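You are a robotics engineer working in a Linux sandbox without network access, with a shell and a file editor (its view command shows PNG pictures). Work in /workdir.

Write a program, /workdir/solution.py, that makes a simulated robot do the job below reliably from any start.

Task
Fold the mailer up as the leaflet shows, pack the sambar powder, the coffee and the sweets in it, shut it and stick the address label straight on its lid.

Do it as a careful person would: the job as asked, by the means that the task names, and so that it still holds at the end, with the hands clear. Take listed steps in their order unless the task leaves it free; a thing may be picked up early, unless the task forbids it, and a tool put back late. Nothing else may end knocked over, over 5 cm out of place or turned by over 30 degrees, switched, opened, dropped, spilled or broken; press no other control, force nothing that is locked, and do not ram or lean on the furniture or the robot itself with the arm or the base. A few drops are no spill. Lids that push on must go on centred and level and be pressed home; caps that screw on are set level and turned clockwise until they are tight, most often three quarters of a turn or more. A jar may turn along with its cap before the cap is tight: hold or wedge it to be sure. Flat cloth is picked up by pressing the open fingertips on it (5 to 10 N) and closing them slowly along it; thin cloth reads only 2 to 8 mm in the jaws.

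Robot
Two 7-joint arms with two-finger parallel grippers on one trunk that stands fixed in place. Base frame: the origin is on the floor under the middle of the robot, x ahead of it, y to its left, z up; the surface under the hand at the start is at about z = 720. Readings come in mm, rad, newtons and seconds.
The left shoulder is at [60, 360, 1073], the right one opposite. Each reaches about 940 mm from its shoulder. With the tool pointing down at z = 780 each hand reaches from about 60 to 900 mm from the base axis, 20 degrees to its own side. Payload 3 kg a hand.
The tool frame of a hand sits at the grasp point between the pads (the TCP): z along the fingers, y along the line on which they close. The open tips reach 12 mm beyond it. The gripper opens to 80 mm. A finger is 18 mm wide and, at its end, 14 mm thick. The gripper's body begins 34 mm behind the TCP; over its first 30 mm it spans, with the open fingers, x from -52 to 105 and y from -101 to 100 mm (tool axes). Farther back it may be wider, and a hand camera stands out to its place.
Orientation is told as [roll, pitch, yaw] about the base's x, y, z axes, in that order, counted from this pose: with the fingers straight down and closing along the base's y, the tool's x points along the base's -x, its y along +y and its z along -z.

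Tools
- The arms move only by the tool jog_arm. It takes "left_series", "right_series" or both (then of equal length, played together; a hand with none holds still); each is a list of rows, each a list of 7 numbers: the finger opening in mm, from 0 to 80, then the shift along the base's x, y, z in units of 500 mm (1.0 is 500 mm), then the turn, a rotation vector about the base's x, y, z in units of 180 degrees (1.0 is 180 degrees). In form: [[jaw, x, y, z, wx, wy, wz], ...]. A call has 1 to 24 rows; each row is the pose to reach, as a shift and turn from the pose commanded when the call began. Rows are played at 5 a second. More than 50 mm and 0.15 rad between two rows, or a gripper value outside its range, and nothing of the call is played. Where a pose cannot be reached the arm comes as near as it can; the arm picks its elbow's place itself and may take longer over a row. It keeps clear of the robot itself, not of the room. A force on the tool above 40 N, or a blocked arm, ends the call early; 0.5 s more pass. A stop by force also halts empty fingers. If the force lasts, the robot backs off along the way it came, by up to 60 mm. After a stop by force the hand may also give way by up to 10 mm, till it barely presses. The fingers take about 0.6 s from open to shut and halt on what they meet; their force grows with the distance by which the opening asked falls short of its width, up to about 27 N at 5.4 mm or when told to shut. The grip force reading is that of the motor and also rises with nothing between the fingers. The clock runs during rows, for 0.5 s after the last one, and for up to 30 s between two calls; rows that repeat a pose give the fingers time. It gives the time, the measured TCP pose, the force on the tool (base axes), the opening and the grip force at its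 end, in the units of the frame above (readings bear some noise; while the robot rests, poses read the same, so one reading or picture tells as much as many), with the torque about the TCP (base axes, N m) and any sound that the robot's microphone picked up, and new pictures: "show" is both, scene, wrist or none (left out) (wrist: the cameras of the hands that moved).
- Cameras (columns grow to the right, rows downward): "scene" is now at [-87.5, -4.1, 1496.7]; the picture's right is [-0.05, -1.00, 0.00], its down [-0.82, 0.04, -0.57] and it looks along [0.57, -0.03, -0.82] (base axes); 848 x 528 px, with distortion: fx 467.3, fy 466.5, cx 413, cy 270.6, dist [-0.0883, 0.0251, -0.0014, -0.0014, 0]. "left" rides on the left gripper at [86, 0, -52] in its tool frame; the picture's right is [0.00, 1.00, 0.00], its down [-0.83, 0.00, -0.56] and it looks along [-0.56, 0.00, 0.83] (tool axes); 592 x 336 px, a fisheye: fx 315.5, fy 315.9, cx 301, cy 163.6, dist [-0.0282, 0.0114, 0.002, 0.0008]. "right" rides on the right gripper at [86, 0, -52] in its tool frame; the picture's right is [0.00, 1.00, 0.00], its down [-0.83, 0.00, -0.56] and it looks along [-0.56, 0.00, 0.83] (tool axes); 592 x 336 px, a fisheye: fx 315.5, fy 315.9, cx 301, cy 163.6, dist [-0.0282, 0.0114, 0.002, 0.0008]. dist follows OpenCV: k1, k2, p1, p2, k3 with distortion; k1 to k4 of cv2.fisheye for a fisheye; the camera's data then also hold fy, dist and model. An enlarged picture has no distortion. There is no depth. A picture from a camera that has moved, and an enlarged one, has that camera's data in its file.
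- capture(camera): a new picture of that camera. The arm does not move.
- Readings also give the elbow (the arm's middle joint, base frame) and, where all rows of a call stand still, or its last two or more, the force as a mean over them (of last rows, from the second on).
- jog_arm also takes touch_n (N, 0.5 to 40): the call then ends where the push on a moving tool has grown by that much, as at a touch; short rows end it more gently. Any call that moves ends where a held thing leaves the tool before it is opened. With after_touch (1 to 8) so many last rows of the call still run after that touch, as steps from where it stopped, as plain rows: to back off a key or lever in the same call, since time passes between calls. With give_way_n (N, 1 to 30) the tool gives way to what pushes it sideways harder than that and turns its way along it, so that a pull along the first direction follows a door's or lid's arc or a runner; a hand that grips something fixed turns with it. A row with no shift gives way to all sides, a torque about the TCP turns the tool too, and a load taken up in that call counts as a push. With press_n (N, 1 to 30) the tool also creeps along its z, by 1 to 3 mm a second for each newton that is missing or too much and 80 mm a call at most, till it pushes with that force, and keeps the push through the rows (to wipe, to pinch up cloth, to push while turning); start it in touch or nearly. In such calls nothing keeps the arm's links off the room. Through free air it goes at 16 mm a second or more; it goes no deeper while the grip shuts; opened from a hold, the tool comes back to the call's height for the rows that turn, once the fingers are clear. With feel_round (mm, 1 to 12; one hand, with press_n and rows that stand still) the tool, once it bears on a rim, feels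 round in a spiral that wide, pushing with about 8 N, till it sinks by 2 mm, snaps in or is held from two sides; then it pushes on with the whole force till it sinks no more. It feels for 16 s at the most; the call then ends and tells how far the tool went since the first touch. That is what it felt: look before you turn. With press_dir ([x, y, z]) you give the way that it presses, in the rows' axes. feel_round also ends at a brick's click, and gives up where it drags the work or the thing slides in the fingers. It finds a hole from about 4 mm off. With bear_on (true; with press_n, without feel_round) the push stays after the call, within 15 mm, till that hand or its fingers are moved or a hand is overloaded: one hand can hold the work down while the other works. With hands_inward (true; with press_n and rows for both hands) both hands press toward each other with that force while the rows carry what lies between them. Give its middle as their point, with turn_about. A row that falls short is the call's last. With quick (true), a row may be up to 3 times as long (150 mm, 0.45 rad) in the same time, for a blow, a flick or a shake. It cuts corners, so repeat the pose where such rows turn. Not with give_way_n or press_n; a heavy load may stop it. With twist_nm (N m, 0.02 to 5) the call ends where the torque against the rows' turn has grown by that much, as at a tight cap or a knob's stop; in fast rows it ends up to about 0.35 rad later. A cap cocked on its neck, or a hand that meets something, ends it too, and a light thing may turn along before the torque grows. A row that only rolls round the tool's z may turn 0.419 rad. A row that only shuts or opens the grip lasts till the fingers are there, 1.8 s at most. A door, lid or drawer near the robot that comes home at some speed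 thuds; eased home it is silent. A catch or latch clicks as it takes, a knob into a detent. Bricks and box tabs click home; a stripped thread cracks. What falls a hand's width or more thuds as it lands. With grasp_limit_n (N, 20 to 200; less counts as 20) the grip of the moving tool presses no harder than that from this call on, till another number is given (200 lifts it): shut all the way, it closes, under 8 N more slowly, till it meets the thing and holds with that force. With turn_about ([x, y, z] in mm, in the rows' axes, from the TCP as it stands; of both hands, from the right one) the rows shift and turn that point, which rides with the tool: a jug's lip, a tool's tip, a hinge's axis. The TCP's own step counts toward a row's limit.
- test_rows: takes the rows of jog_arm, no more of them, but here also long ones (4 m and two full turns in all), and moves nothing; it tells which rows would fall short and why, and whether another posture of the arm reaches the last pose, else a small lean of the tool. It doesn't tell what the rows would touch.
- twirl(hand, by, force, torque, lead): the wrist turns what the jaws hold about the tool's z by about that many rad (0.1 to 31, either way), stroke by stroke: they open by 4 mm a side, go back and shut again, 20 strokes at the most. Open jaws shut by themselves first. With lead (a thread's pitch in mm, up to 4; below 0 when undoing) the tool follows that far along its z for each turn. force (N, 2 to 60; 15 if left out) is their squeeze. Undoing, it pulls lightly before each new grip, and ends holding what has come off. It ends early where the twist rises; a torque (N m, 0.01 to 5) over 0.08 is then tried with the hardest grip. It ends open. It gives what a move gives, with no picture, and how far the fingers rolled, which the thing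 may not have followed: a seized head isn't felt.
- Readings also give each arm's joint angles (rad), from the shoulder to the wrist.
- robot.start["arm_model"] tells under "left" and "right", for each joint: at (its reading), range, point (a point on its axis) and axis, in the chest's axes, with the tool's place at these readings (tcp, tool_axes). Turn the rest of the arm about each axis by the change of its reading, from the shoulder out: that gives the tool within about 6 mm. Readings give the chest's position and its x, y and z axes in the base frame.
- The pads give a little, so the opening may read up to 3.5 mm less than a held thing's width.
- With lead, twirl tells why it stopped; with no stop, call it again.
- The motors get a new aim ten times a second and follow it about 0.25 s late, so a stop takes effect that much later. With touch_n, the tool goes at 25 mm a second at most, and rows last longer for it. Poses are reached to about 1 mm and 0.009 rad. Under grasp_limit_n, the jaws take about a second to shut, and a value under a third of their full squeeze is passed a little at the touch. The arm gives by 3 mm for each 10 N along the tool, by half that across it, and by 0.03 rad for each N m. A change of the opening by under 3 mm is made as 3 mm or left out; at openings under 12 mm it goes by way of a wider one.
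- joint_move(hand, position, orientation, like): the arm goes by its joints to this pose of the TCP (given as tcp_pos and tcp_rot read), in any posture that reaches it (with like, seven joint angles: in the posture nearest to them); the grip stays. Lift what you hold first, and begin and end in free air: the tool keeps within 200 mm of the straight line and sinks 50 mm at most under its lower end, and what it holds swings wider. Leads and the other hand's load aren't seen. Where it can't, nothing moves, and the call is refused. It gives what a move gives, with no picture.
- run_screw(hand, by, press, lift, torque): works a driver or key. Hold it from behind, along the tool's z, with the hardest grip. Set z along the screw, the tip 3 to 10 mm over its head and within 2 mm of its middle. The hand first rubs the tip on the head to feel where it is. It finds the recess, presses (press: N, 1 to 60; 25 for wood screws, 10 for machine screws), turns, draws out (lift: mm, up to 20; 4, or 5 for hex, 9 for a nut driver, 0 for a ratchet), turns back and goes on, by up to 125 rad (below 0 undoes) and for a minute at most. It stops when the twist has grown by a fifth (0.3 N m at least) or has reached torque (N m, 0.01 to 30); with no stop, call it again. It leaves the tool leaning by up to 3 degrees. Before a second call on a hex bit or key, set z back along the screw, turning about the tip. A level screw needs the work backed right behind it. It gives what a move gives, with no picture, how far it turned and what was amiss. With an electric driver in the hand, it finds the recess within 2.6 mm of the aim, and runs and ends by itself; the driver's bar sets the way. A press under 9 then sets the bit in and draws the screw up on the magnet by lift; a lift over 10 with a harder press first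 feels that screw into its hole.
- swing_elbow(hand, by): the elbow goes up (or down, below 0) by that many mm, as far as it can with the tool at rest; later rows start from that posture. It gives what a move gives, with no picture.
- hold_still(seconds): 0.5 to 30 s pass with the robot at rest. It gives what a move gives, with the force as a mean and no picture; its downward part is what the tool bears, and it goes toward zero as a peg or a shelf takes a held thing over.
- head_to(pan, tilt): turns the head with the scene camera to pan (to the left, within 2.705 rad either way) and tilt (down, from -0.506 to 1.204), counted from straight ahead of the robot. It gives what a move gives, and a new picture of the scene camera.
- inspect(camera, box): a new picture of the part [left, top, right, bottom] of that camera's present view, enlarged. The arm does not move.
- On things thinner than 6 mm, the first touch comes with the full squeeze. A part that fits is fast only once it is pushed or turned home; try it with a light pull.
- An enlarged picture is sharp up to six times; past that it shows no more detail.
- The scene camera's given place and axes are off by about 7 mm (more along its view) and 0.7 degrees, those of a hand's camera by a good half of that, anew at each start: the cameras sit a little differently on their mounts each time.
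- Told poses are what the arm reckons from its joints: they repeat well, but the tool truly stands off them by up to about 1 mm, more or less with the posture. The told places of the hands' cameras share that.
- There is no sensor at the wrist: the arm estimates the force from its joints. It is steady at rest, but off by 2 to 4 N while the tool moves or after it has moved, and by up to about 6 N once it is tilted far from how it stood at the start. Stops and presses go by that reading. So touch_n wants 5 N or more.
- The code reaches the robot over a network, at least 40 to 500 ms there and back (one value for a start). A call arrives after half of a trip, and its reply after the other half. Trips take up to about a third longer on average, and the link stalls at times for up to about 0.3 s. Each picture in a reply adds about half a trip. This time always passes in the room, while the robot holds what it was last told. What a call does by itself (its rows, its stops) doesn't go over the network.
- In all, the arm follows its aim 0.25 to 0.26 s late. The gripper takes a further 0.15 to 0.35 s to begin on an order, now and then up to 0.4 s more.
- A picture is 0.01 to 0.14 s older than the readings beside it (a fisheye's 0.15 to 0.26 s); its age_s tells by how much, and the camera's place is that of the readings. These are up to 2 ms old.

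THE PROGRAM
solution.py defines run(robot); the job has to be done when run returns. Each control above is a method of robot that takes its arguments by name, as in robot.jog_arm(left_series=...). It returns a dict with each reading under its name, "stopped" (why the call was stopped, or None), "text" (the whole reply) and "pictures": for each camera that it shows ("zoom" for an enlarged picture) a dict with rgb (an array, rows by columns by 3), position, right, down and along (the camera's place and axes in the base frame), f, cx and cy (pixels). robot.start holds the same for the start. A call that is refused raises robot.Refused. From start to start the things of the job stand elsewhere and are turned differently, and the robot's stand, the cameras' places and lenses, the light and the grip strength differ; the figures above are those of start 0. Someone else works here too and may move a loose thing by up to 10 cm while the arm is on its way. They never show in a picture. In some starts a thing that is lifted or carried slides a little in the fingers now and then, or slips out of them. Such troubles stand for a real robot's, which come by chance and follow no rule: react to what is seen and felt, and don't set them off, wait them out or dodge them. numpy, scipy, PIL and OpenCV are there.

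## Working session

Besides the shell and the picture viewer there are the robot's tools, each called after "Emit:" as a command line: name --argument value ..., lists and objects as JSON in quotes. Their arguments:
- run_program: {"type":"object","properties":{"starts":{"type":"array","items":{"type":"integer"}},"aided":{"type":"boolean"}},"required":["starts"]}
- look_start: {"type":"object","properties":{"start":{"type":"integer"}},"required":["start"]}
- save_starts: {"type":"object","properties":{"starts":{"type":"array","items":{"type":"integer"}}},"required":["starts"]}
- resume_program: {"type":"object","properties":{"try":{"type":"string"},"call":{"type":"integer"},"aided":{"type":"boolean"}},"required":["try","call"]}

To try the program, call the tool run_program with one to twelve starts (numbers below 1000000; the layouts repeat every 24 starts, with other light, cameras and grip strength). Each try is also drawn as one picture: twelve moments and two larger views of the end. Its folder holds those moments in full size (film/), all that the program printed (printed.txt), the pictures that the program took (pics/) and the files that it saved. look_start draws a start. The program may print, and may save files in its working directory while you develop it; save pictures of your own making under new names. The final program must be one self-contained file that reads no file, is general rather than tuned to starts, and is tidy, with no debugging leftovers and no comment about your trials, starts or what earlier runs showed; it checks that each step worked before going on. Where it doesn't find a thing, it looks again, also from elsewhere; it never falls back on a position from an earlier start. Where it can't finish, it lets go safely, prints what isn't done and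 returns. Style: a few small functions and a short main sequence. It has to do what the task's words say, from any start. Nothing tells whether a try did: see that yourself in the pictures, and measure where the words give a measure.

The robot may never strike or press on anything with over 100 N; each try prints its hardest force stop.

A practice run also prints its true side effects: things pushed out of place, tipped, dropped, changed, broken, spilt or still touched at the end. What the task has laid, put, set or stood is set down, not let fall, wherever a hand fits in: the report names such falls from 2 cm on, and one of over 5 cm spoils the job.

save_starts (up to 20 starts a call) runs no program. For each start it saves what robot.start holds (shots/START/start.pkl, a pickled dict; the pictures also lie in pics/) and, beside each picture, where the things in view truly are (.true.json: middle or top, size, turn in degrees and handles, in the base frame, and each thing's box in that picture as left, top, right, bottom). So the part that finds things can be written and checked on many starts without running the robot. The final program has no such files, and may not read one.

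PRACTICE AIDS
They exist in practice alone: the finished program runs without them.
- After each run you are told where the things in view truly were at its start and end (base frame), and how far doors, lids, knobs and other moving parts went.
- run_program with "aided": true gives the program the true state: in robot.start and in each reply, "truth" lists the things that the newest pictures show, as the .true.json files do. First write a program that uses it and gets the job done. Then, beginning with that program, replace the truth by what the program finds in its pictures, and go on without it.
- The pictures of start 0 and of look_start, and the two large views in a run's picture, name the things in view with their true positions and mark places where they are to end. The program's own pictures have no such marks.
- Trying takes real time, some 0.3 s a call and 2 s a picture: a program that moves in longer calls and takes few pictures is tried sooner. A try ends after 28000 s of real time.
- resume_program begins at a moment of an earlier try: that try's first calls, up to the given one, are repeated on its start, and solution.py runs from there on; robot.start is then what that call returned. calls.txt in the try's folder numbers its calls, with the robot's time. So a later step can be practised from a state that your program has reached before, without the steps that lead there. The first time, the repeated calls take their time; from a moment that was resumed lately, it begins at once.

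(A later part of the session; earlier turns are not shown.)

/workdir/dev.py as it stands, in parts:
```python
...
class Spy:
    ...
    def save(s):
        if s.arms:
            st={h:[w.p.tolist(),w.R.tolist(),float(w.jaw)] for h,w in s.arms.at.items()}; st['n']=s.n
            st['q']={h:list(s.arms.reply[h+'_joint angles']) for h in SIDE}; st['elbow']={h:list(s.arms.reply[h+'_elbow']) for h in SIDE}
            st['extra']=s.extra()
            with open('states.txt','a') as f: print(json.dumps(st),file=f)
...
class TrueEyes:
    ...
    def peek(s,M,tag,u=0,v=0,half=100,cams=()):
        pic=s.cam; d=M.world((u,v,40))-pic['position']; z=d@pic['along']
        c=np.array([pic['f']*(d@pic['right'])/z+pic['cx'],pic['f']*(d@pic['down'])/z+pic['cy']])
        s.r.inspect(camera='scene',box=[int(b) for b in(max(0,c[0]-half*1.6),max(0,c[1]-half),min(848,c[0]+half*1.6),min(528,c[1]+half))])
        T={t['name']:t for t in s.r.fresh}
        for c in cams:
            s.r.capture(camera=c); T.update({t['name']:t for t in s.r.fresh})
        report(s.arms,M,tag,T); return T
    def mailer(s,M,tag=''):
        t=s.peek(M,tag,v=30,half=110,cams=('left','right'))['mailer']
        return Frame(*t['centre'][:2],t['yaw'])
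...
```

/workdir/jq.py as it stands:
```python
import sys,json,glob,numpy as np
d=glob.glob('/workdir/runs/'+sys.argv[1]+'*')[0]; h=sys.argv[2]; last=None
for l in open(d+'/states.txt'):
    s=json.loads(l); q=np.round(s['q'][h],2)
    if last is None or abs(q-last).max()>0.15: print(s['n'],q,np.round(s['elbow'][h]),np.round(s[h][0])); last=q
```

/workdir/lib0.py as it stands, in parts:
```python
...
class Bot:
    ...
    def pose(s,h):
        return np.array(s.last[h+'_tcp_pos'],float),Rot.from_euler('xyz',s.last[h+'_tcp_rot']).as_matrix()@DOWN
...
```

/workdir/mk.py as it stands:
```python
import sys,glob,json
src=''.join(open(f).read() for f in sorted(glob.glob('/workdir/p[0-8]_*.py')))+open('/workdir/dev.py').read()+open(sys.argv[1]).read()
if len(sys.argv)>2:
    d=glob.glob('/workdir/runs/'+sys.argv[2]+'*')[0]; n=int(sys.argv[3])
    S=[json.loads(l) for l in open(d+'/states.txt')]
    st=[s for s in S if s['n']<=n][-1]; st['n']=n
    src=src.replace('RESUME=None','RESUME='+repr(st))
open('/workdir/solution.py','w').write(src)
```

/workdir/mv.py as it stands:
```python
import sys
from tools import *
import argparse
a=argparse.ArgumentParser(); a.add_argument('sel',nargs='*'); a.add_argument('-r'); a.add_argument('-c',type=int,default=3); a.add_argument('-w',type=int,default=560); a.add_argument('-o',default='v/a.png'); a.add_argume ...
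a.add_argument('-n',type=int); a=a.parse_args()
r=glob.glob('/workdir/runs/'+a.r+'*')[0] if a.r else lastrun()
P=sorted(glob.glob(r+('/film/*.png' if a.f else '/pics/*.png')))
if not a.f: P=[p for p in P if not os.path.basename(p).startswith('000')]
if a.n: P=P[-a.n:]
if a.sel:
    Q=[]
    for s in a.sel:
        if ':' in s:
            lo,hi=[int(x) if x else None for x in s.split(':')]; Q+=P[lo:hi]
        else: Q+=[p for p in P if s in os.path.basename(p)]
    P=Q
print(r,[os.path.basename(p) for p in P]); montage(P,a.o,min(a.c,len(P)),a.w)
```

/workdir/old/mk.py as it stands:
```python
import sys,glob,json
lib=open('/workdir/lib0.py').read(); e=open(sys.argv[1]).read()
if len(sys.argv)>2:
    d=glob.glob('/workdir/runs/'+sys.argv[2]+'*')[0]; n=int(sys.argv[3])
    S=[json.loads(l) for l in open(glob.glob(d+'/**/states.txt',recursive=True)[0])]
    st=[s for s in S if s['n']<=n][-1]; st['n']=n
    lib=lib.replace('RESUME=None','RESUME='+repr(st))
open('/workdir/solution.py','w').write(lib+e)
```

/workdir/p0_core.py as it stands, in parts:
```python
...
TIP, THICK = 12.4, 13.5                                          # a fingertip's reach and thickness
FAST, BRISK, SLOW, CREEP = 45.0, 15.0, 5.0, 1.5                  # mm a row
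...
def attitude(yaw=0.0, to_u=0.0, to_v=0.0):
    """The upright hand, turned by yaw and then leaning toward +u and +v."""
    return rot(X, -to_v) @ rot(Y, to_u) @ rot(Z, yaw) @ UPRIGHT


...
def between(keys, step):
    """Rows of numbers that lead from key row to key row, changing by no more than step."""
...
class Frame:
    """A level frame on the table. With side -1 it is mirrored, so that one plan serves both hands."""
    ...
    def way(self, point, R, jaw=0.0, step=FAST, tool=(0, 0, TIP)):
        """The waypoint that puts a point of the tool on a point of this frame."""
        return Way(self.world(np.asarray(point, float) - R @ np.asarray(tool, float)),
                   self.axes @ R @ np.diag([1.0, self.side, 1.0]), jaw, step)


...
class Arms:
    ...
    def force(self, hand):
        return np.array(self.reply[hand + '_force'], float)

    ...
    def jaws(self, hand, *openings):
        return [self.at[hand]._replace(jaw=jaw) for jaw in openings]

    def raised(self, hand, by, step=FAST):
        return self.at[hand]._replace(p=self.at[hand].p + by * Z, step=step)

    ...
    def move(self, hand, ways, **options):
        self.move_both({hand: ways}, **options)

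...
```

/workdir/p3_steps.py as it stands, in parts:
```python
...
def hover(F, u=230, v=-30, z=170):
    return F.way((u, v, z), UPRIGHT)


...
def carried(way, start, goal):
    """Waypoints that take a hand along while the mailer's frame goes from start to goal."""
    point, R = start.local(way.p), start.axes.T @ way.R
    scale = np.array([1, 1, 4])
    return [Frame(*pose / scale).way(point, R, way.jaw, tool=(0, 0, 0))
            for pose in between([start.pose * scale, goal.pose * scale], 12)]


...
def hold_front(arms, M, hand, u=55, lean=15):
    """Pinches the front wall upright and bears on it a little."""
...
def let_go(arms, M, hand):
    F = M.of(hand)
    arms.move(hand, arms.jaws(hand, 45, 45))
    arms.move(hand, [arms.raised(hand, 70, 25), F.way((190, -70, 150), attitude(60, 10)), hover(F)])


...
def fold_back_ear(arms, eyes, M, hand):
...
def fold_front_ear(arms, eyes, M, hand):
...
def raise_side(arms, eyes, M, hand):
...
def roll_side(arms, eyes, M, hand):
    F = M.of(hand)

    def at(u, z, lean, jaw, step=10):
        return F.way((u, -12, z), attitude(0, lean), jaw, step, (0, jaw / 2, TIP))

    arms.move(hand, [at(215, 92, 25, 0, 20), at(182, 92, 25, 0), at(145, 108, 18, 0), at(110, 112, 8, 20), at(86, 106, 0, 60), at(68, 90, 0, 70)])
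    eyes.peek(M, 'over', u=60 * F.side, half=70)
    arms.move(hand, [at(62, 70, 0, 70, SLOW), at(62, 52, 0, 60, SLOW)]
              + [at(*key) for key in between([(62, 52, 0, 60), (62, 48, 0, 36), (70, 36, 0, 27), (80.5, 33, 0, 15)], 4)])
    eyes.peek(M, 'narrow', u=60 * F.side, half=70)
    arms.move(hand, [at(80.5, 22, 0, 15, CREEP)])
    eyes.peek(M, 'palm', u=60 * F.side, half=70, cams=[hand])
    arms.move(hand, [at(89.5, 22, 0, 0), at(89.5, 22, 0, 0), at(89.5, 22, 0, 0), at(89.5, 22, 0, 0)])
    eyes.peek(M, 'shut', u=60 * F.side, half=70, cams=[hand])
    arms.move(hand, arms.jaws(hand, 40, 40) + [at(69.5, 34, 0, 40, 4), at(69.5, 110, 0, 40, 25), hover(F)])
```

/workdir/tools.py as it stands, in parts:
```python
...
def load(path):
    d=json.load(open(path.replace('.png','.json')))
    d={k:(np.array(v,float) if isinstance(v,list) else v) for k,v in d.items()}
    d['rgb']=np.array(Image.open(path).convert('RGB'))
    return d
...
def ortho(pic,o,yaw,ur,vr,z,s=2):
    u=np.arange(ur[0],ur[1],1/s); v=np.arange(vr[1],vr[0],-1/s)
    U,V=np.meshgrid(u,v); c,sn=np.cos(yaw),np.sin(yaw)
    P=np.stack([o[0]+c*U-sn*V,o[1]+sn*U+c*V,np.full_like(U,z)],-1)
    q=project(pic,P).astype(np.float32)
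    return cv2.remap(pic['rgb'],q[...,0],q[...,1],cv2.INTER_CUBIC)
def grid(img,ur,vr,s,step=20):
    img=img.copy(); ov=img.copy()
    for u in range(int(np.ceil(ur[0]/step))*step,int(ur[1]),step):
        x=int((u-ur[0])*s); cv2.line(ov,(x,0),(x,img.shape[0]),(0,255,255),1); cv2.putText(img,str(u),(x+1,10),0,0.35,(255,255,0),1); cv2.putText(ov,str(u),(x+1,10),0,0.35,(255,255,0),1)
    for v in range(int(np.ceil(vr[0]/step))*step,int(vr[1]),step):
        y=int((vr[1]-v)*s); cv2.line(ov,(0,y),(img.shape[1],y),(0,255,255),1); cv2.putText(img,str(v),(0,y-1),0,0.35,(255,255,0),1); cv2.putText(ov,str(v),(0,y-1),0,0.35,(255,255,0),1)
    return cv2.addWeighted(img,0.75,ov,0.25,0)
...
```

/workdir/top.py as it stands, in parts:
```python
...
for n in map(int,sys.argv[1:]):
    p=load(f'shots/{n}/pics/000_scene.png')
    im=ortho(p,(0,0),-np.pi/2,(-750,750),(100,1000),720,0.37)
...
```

```bash
cd /workdir && ./lg | sed 's/ g70.4//; s/LBE=-[0-9.]*//; s/q5=.\{4\} q6=.\{3\}//'
```

```text
== 056_start5
[131] centred t=241 |l F(-3 1 7) g2.7 |r F(3 1 2) g9.2  | BW=83.8 FW=89.7  RBE=89.6 RFE=89.6 RIW=111.0 ROW=90.1 RWT=69.0 M(471 -18 721 -97)
[134] lean4 t=243 |l F(-4 0 8) g2.7 |r F(4 -1 3) g9.2  | BW=83.8 FW=89.7  RBE=89.6 RFE=89.6 RIW=114.4 ROW=90.1 RWT=65.5 M(471 -18 721 -97)
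[137] out t=245 |l F(2 1 7) g2.7 |r F(-3 -0 1) g16.8  | BW=83.7 FW=89.7  RBE=89.5 RFE=89.5 RIW=108.4 ROW=89.8 RWT=69.4 M(470 -20 721 -97)
[140] z26 t=247 |l F(2 1 7) g2.7 |r F(-2 0 4) g16.7  | BW=83.7 FW=89.7  RBE=89.5 RFE=89.5 RIW=108.4 ROW=89.8 RWT=69.5 M(470 -20 721 -97)
[143] z24 t=248 |l F(2 1 7) g2.7 |r F(-1 -0 9) g16.7  | BW=83.7 FW=89.7  RBE=89.5 RFE=89.5 RIW=108.4 ROW=89.8 RWT=69.5 M(470 -20 721 -97)
[146] z22 t=250 |l F(2 1 7) g2.7 |r F(1 -1 15) g16.5  | BW=83.7 FW=89.7  RBE=89.5 RFE=89.5 RIW=108.3 ROW=89.8 RWT=69.6 M(470 -20 721 -97)
[149] z20 t=252 |l F(2 1 7) g2.7 |r F(3 -2 20) g16.3  | BW=83.7 FW=89.6  RBE=89.5 RFE=89.5 RIW=107.8 ROW=89.8 RWT=70.1 M(470 -20 721 -97)
[152] off t=257 |l F(-1 0 6) g2.7 |r F(-1 1 -0) g0.0 | BW=83.6 FW=89.7  RFE=88.5 RWT=47.9 M(471 -19 722 -97)
```

```bash
cd /workdir && cat > m2.py <<'E'
PREC=1
def main(arms,eyes,M):
    F=M; hand='right'
    def at(z,lean,jaw,u=90,step=3): return F.way((u,-12,z+9),attitude(0,lean),jaw,step,(0,0,TIP-9))
    def pk(tag): eyes.peek(M,tag,u=60,half=70,cams=['left'])
    for z in (26,24,22,20):
        arms.move(hand,[at(z,0,0,step=1)]); pk(f'z{z}')
        if arms.force(hand)[2]>26: break
    arms.move(hand,[at(z,-2,0),at(z,-4,0),at(z,-6,0)]); pk('lean')
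    arms.move(hand,[at(z,-6,13)]*3+[at(z,0,13)]); pk('13')
    arms.move(hand, arms.jaws(hand, 40, 40) + [at(34,0,40), at(110, 0, 40,step=25), hover(F)]); pk('off')
E
python3 mk.py m2.py 055 127 && python3 fake.py 2>&1 | tail -2
```

```text
[149] off t=22 |l F(0 0 0) g80.1 |r F(0 0 0) g2.7 |  M(489 -22 721 -83)
```

Emit:
resume_program --try "055_start5" --call 127 --aided true

```text
start 5: the program ran to its end; ended at 256 s after 22 calls; force stops 0; side effects: parcel front is still touched; picture: runs/057_start5/film.png
truly, at the start (base frame, mm): mailer middle [489.0, -22.0, 721.0], turned -83.0 degrees; sambar powder middle [494.0, 397.0, 738.0], turned -135.0 degrees; mailer inside top [493.0, -22.0, 723.0], turned -83.0 degrees; coffee middle [558.0, 342.0, 738.0], turned -131.0 degrees; sweets middle [623.0, 287.0, 738.0], turned -127.0 degrees; address label middle [505.0, -467.0, 795.0], turned -46.0 degrees; mailer left inner wall middle [464.0, 179.0, 721.0], turned to 0.0 degrees (shut 90.0, open 0.0); mailer left wall top middle [468.0, 142.0, 721.0], turned to 0.0 degrees (shut 90.0, open 0.0); parcel goods board middle [558.0, 342.0, 724.0], turned -131.0 degrees; mailer left outer wall middle [473.0, 105.0, 721.0], turned to -0.0 degrees (shut 90.0, open 0.0); mailer left front ear middle [389.0, 80.0, 721.0], turned to -0.0 degrees (shut 90.0, open 0.0); mailer left back ear middle [561.0, 102.0, 721.0], turned to 0.0 degrees (shut 90.0, open 0.0); mailer right lid wing middle [677.0, -107.0, 721.0], turned to 0.0 degrees (shut 90.0, open 0.0); mailer right back ear middle [590.0, -124.0, 721.0], turned to 0.0 degrees (shut 90.0, open 0.0); mailer right inner wall middle [515.0, -224.0, 721.0], turned to 0.0 degrees (shut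 90.0, open 0.0); mailer right wall top middle [510.0, -187.0, 721.0], turned to 0.0 degrees (shut 90.0, open 0.0)
truly, at the end (base frame, mm): mailer middle [471.0, -18.0, 722.0], turned -97.0 degrees; sambar powder middle [494.0, 397.0, 738.0], turned -135.0 degrees; mailer inside top [475.0, -19.0, 723.0], turned -97.0 degrees; sweets middle [623.0, 287.0, 738.0], turned -127.0 degrees; address label middle [505.0, -467.0, 795.0], turned -46.0 degrees; mailer front wall middle [417.0, -12.0, 756.0], turned to 89.9 degrees (shut 90.0, open 0.0); mailer left front ear middle [431.0, 101.0, 755.0], turned to 0.0 degrees (shut 90.0, open 0.0); mailer left outer wall middle [486.0, 109.0, 722.0], turned to 0.5 degrees (shut 90.0, open 0.0); mailer back wall middle [526.0, -25.0, 756.0], turned to 87.9 degrees (shut 90.0, open 0.0); mailer left back ear middle [543.0, 87.0, 754.0], turned to -7.9 degrees (shut 90.0, open 0.0); mailer left wall top middle [491.0, 146.0, 722.0], turned to 1.2 degrees (shut 90.0, open 0.0); mailer left lid wing middle [540.0, 81.0, 843.0], turned to 1.1 degrees (shut 90.0, open 0.0); mailer lid middle [528.0, -25.0, 843.0], turned to 0.9 degrees (shut 90.0, open 0.0); mailer right front ear middle [430.0, -104.0, 755.0], turned to 89.5 degrees (shut 90.0, open 0.0); mailer right inner wall middle [461.0, -104.0, 757.0], turned to 90.1 degrees (shut 90.0, open 0.0); mailer right wall top middle [460.0, -108.0, 791.0], turned to 89.3 degrees (shut 90.0, open 0.0)
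truly, parts that move: mailer left inner wall turns from 90 (shut) to 0 (open) degrees: 0 at the start, 0 to 0 on the way, 0 at the end; mailer left wall top turns from 90 (shut) to 0 (open) degrees: 0 at the start, 0 to 1.2 on the way, 1.2 at the end; mailer left outer wall turns from 90 (shut) to 0 (open) degrees: -0 at the start, -0 to 0.5 on the way, 0.5 at the end; mailer left front ear turns from 90 (shut) to 0 (open) degrees: -0 at the start, -0 to -0 on the way, 0 at the end; mailer left back ear turns from 90 (shut) to 0 (open) degrees: 0 at the start, -7.9 to 0 on the way, -7.9 at the end; mailer right lid wing turns from 90 (shut) to 0 (open) degrees: 0 at the start, 0 to 0 on the way, 0 at the end; mailer right back ear turns from 90 (shut) to 0 (open) degrees: 0 at the start, 0 to 90 on the way, 89.5 at the end; mailer right inner wall turns from 90 (shut) to 0 (open) degrees: 0 at the start, 0 to 111.2 on the way, 90.1 at the end
```

```bash
cd /workdir && ./lg | sed 's/ g70.4//; s/LBE=-[0-9.]*//; s/q5=.\{4\} q6=.\{3\}//'
```

```text
== 057_start5
[131] z26 t=242 |l F(-3 1 8) g2.7 |r F(4 2 7) g9.2  | BW=83.8 FW=89.7  RBE=89.7 RFE=89.7 RIW=111.1 ROW=90.2 RWT=68.9 M(471 -18 721 -97)
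[134] z24 t=244 |l F(-2 2 5) g2.7 |r F(5 1 12) g9.2  | BW=83.8 FW=89.7  RBE=89.8 RFE=89.8 RIW=111.2 ROW=90.3 RWT=68.8 M(471 -18 721 -97)
[137] z22 t=245 |l F(-3 1 8) g2.7 |r F(7 0 18) g9.2  | BW=83.8 FW=89.7  RBE=89.9 RFE=89.8 RIW=111.2 ROW=90.3 RWT=68.8 M(471 -18 721 -97)
[140] z20 t=247 |l F(-3 1 7) g2.7 |r F(8 0 23) g9.2  | BW=83.8 FW=89.7  RBE=89.9 RFE=89.8 RIW=111.2 ROW=90.3 RWT=68.8 M(471 -18 721 -97)
[143] lean t=248 |l F(-3 1 7) g2.7 |r F(10 -1 20) g9.9 | BW=83.8 FW=89.7  RBE=90.0 RFE=89.9 RIW=104.7 ROW=90.4 RWT=75.5 M(471 -18 721 -97)
  [144] || heard: click, click
[146] 13 t=250 |l F(-3 1 7) g2.7 |r F(0 1 13) g13.4  | BW=87.8 FW=89.7  RBE=89.5 RFE=89.5 RIW=90.0 ROW=89.6 RWT=89.9 M(471 -18 721 -97)
[149] off t=256 |l F(-4 1 6) g2.7 |r F(1 1 -1) g0.0 | BW=87.9 FW=89.9  RFE=89.5 RIW=90.1 RWT=89.3 M(471 -18 722 -97)
```

```bash
cd /workdir
python3 - <<'E'
s=open('/workdir/p3_steps.py').read()
a=s.index("    arms.move(hand, [at(62, 70, 0, 70, SLOW)")
s=s[:a]+'''    arms.move(hand, [at(62, 70, 0, 70, SLOW), at(62, 52, 0, 60, SLOW)]
              + [at(*key) for key in between([(62, 52, 0, 60), (62, 48, 0, 36), (68, 36, 0, 29), (72, 28, 0, 25)], 4)])
    eyes.peek(M, 'narrow', u=60 * F.side, half=70)
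    arms.move(hand, [at(79, 28, 0, 16)] + [at(88.5, 28, 0, 0)] * 4)
    eyes.peek(M, 'shut', u=60 * F.side, half=70)
    arms.move(hand, [at(89.5, 21, 0, 0, CREEP)] + [at(89.5 - lean / 6, 21, lean, 0) for lean in (-2, -4, -6, -7)])
    eyes.peek(M, 'rolled', u=60 * F.side, half=70)
    arms.move(hand, arms.jaws(hand, 13, 13, 13) + [at(83, 21, 0, 13)])
    arms.move(hand, arms.jaws(hand, 40, 40) + [at(69.5, 34, 0, 40, 4), at(69.5, 110, 0, 40, 25), hover(F)])
'''
open('/workdir/p3_steps.py','w').write(s)
E
cat > m2.py <<'E'
def main(arms,eyes,M):
    let_go(arms,M,'left')
    hold_front(arms,M,'right'); M=eyes.mailer(M,'held')
    goal=Frame(M.pose[0],M.pose[1]-70,-90)
    arms.move('right',[arms.raised('right',3,CREEP)]); arms.move('right',carried(arms.at['right'],M,goal)); arms.move('right',[arms.raised('right',-4,CREEP)])
    M=eyes.mailer(goal,'moved')
    fold_back_ear(arms,eyes,M,'left'); M=eyes.mailer(M,'BE')
    fold_front_ear(arms,eyes,M,'left'); M=eyes.mailer(M,'EARS')
    raise_side(arms,eyes,M,'left'); M=eyes.mailer(M,'RAISED')
    roll_side(arms,eyes,M,'left'); M=eyes.mailer(M,'ROLLED')
    let_go(arms,M,'right'); M=eyes.mailer(M,'BOX')
E
python3 mk.py m2.py 057 149 && python3 fake.py 2>&1 | tail -2
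```

```text
[206] BOX t=90 |l F(0 0 0) g2.7 |r F(0 0 0) g2.7 |  M(489 -22 721 -83)
```

Emit:
resume_program --try "057_start5" --call 149 --aided true

```text
start 5: the program ran to its end; ended at 354 s after 57 calls; force stops 0; side effects: none; picture: runs/058_start5/film.png
truly, at the start (base frame, mm): mailer middle [489.0, -22.0, 721.0], turned -83.0 degrees; sambar powder middle [494.0, 397.0, 738.0], turned -135.0 degrees; mailer inside top [493.0, -22.0, 723.0], turned -83.0 degrees; coffee middle [558.0, 342.0, 738.0], turned -131.0 degrees; sweets middle [623.0, 287.0, 738.0], turned -127.0 degrees; address label middle [505.0, -467.0, 795.0], turned -46.0 degrees; mailer left inner wall middle [464.0, 179.0, 721.0], turned to 0.0 degrees (shut 90.0, open 0.0); mailer left wall top middle [468.0, 142.0, 721.0], turned to 0.0 degrees (shut 90.0, open 0.0); parcel goods board middle [558.0, 342.0, 724.0], turned -131.0 degrees; mailer left outer wall middle [473.0, 105.0, 721.0], turned to -0.0 degrees (shut 90.0, open 0.0); mailer left front ear middle [389.0, 80.0, 721.0], turned to -0.0 degrees (shut 90.0, open 0.0); mailer left back ear middle [561.0, 102.0, 721.0], turned to 0.0 degrees (shut 90.0, open 0.0); mailer right lid wing middle [677.0, -107.0, 721.0], turned to 0.0 degrees (shut 90.0, open 0.0); mailer right back ear middle [590.0, -124.0, 721.0], turned to 0.0 degrees (shut 90.0, open 0.0); mailer right inner wall middle [515.0, -224.0, 721.0], turned to 0.0 degrees (shut 90.0, open 0.0); mailer right wall top middle [510.0, -187.0, 721.0], turned to 0.0 degrees (shut 90.0, open 0.0)
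truly, at the end (base frame, mm): mailer middle [470.0, -88.0, 721.0], turned -90.0 degrees; sambar powder middle [494.0, 397.0, 738.0], turned -135.0 degrees; mailer inside top [474.0, -88.0, 723.0], turned -90.0 degrees; coffee middle [558.0, 342.0, 738.0], turned -131.0 degrees; sweets middle [623.0, 287.0, 738.0], turned -127.0 degrees; address label middle [505.0, -467.0, 795.0], turned -46.0 degrees; mailer right lid wing middle [525.0, -196.0, 843.0], turned to 0.0 degrees (shut 90.0, open 0.0); mailer left lid wing middle [525.0, 19.0, 843.0], turned to 1.1 degrees (shut 90.0, open 0.0); mailer right wall top middle [470.0, -178.0, 791.0], turned to 89.2 degrees (shut 90.0, open 0.0); mailer left wall top middle [470.0, 2.0, 791.0], turned to 89.5 degrees (shut 90.0, open 0.0); mailer right outer wall middle [470.0, -182.0, 756.0], turned to 89.6 degrees (shut 90.0, open 0.0); mailer left outer wall middle [470.0, 6.0, 756.0], turned to 89.6 degrees (shut 90.0, open 0.0); mailer left front ear middle [440.0, 2.0, 754.0], turned to 89.5 degrees (shut 90.0, open 0.0); mailer right inner wall middle [470.0, -174.0, 757.0], turned to 90.2 degrees (shut 90.0, open 0.0); mailer left inner wall middle [470.0, -2.0, 757.0], turned to 89.9 degrees (shut 90.0, open 0.0); label feeder middle [534.0, -439.0, 757.0], turned -46.0 degrees
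truly, parts that move: mailer left inner wall turns from 90 (shut) to 0 (open) degrees: 0 at the start, 0 to 108.2 on the way, 89.9 at the end; mailer left wall top turns from 90 (shut) to 0 (open) degrees: 0 at the start, 0 to 98.1 on the way, 89.5 at the end; mailer left outer wall turns from 90 (shut) to 0 (open) degrees: -0 at the start, -0 to 90.4 on the way, 89.6 at the end; mailer left front ear turns from 90 (shut) to 0 (open) degrees: -0 at the start, -0 to 151.1 on the way, 89.5 at the end; mailer left back ear turns from 90 (shut) to 0 (open) degrees: 0 at the start, -7.9 to 155.9 on the way, 89.5 at the end; mailer right lid wing turns from 90 (shut) to 0 (open) degrees: 0 at the start, 0 to 0 on the way, 0 at the end; mailer right back ear turns from 90 (shut) to 0 (open) degrees: 0 at the start, 0 to 90 on the way, 89.5 at the end; mailer right inner wall turns from 90 (shut) to 0 (open) degrees: 0 at the start, 0 to 111.2 on the way, 90.2 at the end
```

```bash
cd /workdir && ./lg | sed 's/ R[A-Z][A-Z]=[0-9]*//g'; python3 mv.py zoom -w 400 -c 4 | tail -1 >/dev/null
```

```text
== 058_start5
[156] held t=268 |l F(-1 0 -1) g0.0 |r F(2 -1 9) g2.7 q5=-1.8 q6=1.0 | BW=88 FW=90 M(470 -18 722 -97)
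[162] moved t=274 |l F(-1 -0 -0) g0.0 |r F(1 -2 10) g2.7 q5=-1.7 q6=0.9 | BW=88 FW=90 M(470 -88 722 -90)
[169] BE t=292 |l F(2 1 -2) g43.9 q5=-1.7 q6=1.1 |r F(1 -0 10) g2.7 q5=-1.7 q6=0.9 | BW=89 FW=90 LBE=90 M(471 -89 722 -90)
[175] EARS t=305 |l F(-1 1 -2) g0.0 |r F(2 -0 9) g2.7 q5=-1.7 q6=0.9 | BW=89 FW=90 LBE=90 LFE=87 M(470 -88 722 -90)
[178] hooked t=310 |l F(1 2 -2) g69.5 q5=-1.6 q6=0.7 |r F(-1 2 -2) g2.7 q5=-1.7 q6=0.8 | FW=90 LBE=90 LFE=87 M(469 -90 744 -90 tilt 8)
[180] lowered t=312 |l F(0 1 -2) g69.7 q5=-1.6 q6=0.8 |r F(3 0 12) g2.7 q5=-1.7 q6=0.9 | FW=90 LBE=90 LFE=87 LIW=7 LOW=18 LWT=8 M(470 -88 722 -90)
[182] raised t=316 |l F(-0 0 -0) g45.2 |r F(2 -1 13) g2.7 q5=-1.7 q6=0.9 | FW=90 LIW=6 LOW=90 LWT=6 M(470 -88 722 -90)
  [184] || the left forearm leant on something, up to 10 N
[185] rest t=324 |l F(0 2 -2) g0.0 |r F(3 -0 12) g2.7 q5=-1.7 q6=0.9 | BW=89 FW=90 M(470 -87 722 -90)
[188] RAISED t=324 |l F(0 2 -2) g0.0 |r F(3 -0 12) g2.7 q5=-1.7 q6=0.9 | BW=89 FW=90 M(470 -87 722 -90)
[190] over t=330 |l F(-2 1 0) g70.0 |r F(4 0 11) g2.7 q5=-1.7 q6=0.9 | FW=90 LBE=90 LFE=90 LIW=12 LOW=90 LWT=53 M(470 -87 721 -90)
[192] narrow t=335 |l F(1 1 0) g24.7 |r F(2 0 12) g2.7 q5=-1.7 q6=0.9 | FW=90 LBE=89 LFE=90 LIW=62 LOW=89 LWT=98 M(470 -87 721 -90)
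[194] shut t=337 |l F(-5 2 5) g9.2 |r F(3 -0 10) g2.7 q5=-1.7 q6=0.9 | FW=90 LBE=90 LFE=90 LIW=108 LOW=90 LWT=72 M(470 -88 721 -90)
  [195] || heard: click, click
[196] rolled t=340 |l F(-9 -1 22) g10.2 |r F(4 0 10) g2.7 q5=-1.7 q6=0.9 | FW=90 LBE=90 LFE=90 LIW=101 LOW=90 LWT=80 M(470 -88 721 -90)
[201] ROLLED t=347 |l F(0 1 -1) g0.0 |r F(3 -0 10) g2.7 q5=-1.7 q6=0.9 | BW=89 FW=90 LFE=90 LIW=90 M(470 -88 722 -90)
[206] BOX t=353 |l F(0 0 -1) g0.0 |r F(0 -1 -1) g0.0 | LFE=90 LIW=90 LOW=90 LWT=90 M(470 -88 721 -90)
```

View /workdir/v/a.png

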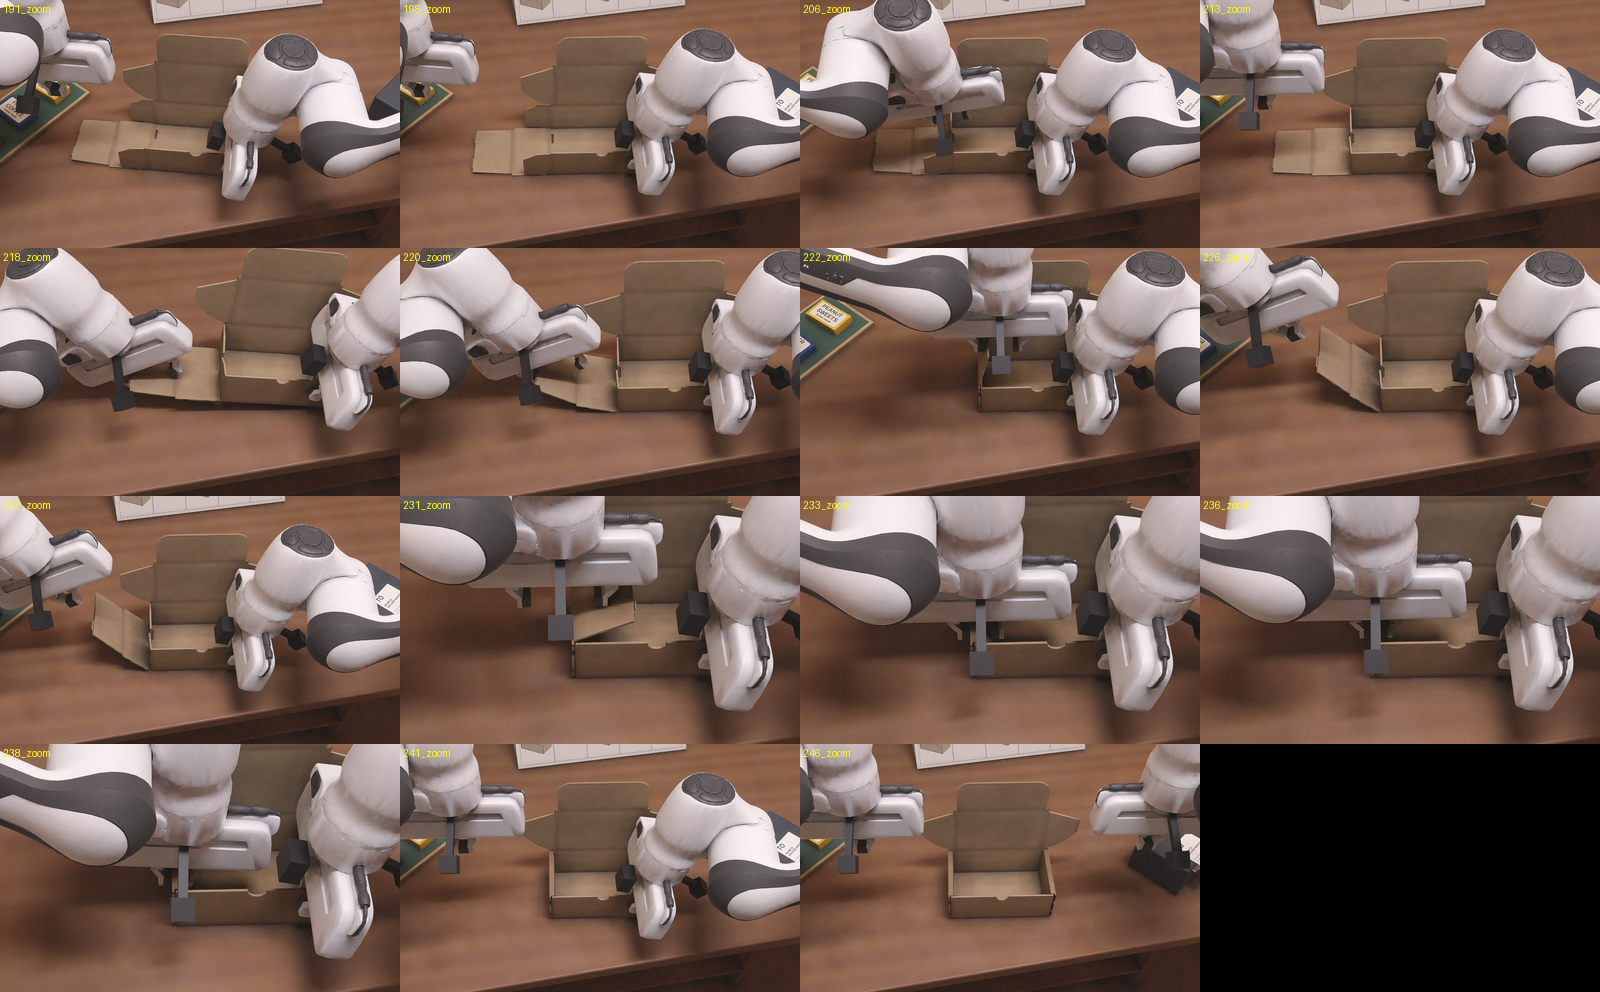

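```bash
cd /workdir && python3 jq.py 058 left; python3 jq.py 058 right; python3 jq.py 050 right; ls runs/00[1-4]*/pics | head -30
```

```text
149 [-0.56  0.94  0.98  2.37 -1.36  0.49 -0.2 ] [ 336.  450. 1222.] [423.  44. 768.]
152 [-1.32  0.38  1.6   2.58 -0.63  0.67  0.67] [ 168.  450. 1368.] [469. 214. 902.]
163 [-0.67  1.17  0.9   2.25 -1.35  0.17 -0.3 ] [ 344.  503. 1149.] [486.  50. 762.]
164 [-0.46  1.4   1.22  2.11 -2.1   1.03  1.86] [ 378.  432. 1097.] [496. -56. 773.]
166 [-0.7   1.33  1.36  2.29 -1.72  1.06  1.66] [ 351.  497. 1131.] [465.   3. 835.]
170 [-0.57  1.41  1.21  2.17 -1.64  0.97  1.58] [ 368.  466. 1096.] [447. -18. 762.]
172 [-1.08  1.15  1.6   2.48 -1.29  1.26  1.36] [ 267.  576. 1204.] [441. 141. 902.]
176 [-1.2   1.36  1.4   2.51 -1.47  0.96  1.25] [ 250.  621. 1126.] [456. 137. 856.]
177 [-1.08  1.43  1.14  2.42 -1.65  0.72  1.26] [ 277.  604. 1083.] [456. 110. 777.]
181 [-0.49  1.22  1.38  2.11 -1.35  1.24  1.55] [ 365.  430. 1167.] [456. -24. 852.]
184 [-1.23  1.35  1.43  2.53 -1.41  0.9   1.21] [ 240.  627. 1130.] [456. 132. 881.]
189 [-0.59  1.24  1.34  2.18 -1.42  1.2   1.53] [ 358.  462. 1159.] [458.  16. 822.]
195 [-0.43  1.28  1.21  2.07 -1.47  1.22  1.56] [ 375.  419. 1136.] [458.   2. 753.]
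198 [-1.09  1.17  1.6   2.48 -1.29  1.27  1.36] [ 268.  578. 1199.] [440. 143. 902.]
149 [-1.47  1.26  1.68  2.69 -1.34  1.34  1.33] [ 171. -649. 1176.] [ 413. -243.  902.]
153 [-0.9   1.4   1.21  2.45 -1.78  0.95  0.12] [ 317. -560. 1096.] [410. -69. 768.]
158 [-1.12  1.33  1.18  2.54 -1.71  0.89 -0.18] [ 265. -610. 1119.] [ 416. -146.  771.]
203 [-1.69  0.97  1.68  2.67 -1.19  1.09  0.93] [ 111. -624. 1258.] [ 440. -318.  902.]
30 [ 1.48 -0.52 -1.3   2.74 -0.8   0.73  1.  ] [ 126. -505. 1358.] [ 419. -248.  902.]
32 [-1.7   1.2   1.92  2.59 -1.08  1.44  1.02] [  99. -653. 1213.] [ 445. -321.  992.]
36 [-1.01  1.44  1.43  1.87 -1.12  1.    0.8 ] [ 296. -584. 1105.] [ 689. -208.  899.]
38 [-0.67  1.49  1.12  1.66 -0.42  0.46  0.2 ] [ 355. -499. 1061.] [724. -91. 791.]
44 [-1.01  1.13  1.42  2.21 -0.56  0.76 -0.65] [ 284. -563. 1196.] [545. -88. 948.]
47 [-0.77  1.43  1.28  1.68 -0.3   0.96 -0.6 ] [ 341. -524. 1093.] [669. -98. 886.]
51 [-0.85  1.15  1.37  1.97 -0.5   0.99 -0.64] [ 315. -529. 1187.] [583. -85. 939.]
54 [-0.92  0.85  1.46  2.26 -0.68  0.84 -0.49] [ 272. -505. 1274.] [508. -70. 950.]
57 [-1.    0.75  1.56  2.56 -0.74  0.68 -0.27] [ 247. -496. 1303.] [386. -52. 921.]
61 [-0.56  1.02  1.26  1.6  -0.55  1.29 -0.68] [ 340. -445. 1218.] [641. -79. 965.]
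65 [-0.45  1.14  1.06  1.87 -0.57  1.16 -0.56] [ 365. -427. 1167.] [488. -38. 790.]
66 [-0.44  1.11  1.02  1.95 -0.7   1.   -0.49] [ 363. -424. 1175.] [487. -38. 762.]
70 [-1.67  0.79  1.94  2.5  -0.82  1.15 -0.65] [ 116. -571. 1316.] [ 474. -277. 1002.]
75 [-1.15  1.42  1.05  2.46 -2.23  0.53  0.97] [ 256. -621. 1079.] [ 457. -127.  773.]
76 [-0.85  1.5   1.25  2.4  -2.2   1.17  1.83] [ 328. -546. 1069.] [481. -62. 775.]
79 [-1.13  1.42  1.21  2.55 -1.78  1.04  1.55] [ 264. -614. 1091.] [ 414. -144.  767.]
80 [-0.93  1.41  1.22  2.42 -1.74  1.01  1.61] [ 312. -567. 1096.] [434. -91. 767.]
83 [-1.49  1.21  1.68  2.7  -1.31  1.29  1.31] [ 165. -645. 1192.] [ 412. -245.  902.]ls: cannot access 'runs/00[1-4]*/pics': No such file or directory
```

```bash
cd /workdir && cat top.py; python3 - <<'E'
from tools import *
import pickle
ims=[]
for n in range(12):
    p=load(f'shots/{n}/pics/000_scene.png')
    im=ortho(p,(0,0),-np.pi/2,(-850,850),(100,1050),720,0.31)
    im=grid(im,(-850,850),(100,1050),0.31,200); cv2.putText(im,str(n),(250,285),0,0.8,(255,255,0),2); ims.append(im)
Image.fromarray(np.vstack([np.hstack(ims[i:i+3]) for i in range(0,12,3)])).save('v/a.png')
E
```

```text
from tools import *
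import sys
ims=[]
for n in map(int,sys.argv[1:]):
    p=load(f'shots/{n}/pics/000_scene.png')
    im=ortho(p,(0,0),-np.pi/2,(-750,750),(100,1000),720,0.37)
    im=np.ascontiguousarray(im)
    for x in (420,): cv2.line(im,(0,int((1000-x)*.37)),(im.shape[1],int((1000-x)*.37)),(0,255,255),1)
    cv2.line(im,(int(750*.37),0),(int(750*.37),im.shape[0]),(0,255,255),1)
    cv2.putText(im,str(n),(5,20),0,0.7,(255,0,0),2); ims.append(im)
while len(ims)%3: ims.append(ims[0]*0)
Image.fromarray(np.vstack([np.hstack(ims[i:i+3]) for i in range(0,len(ims),3)])).save('v/a.png')
```

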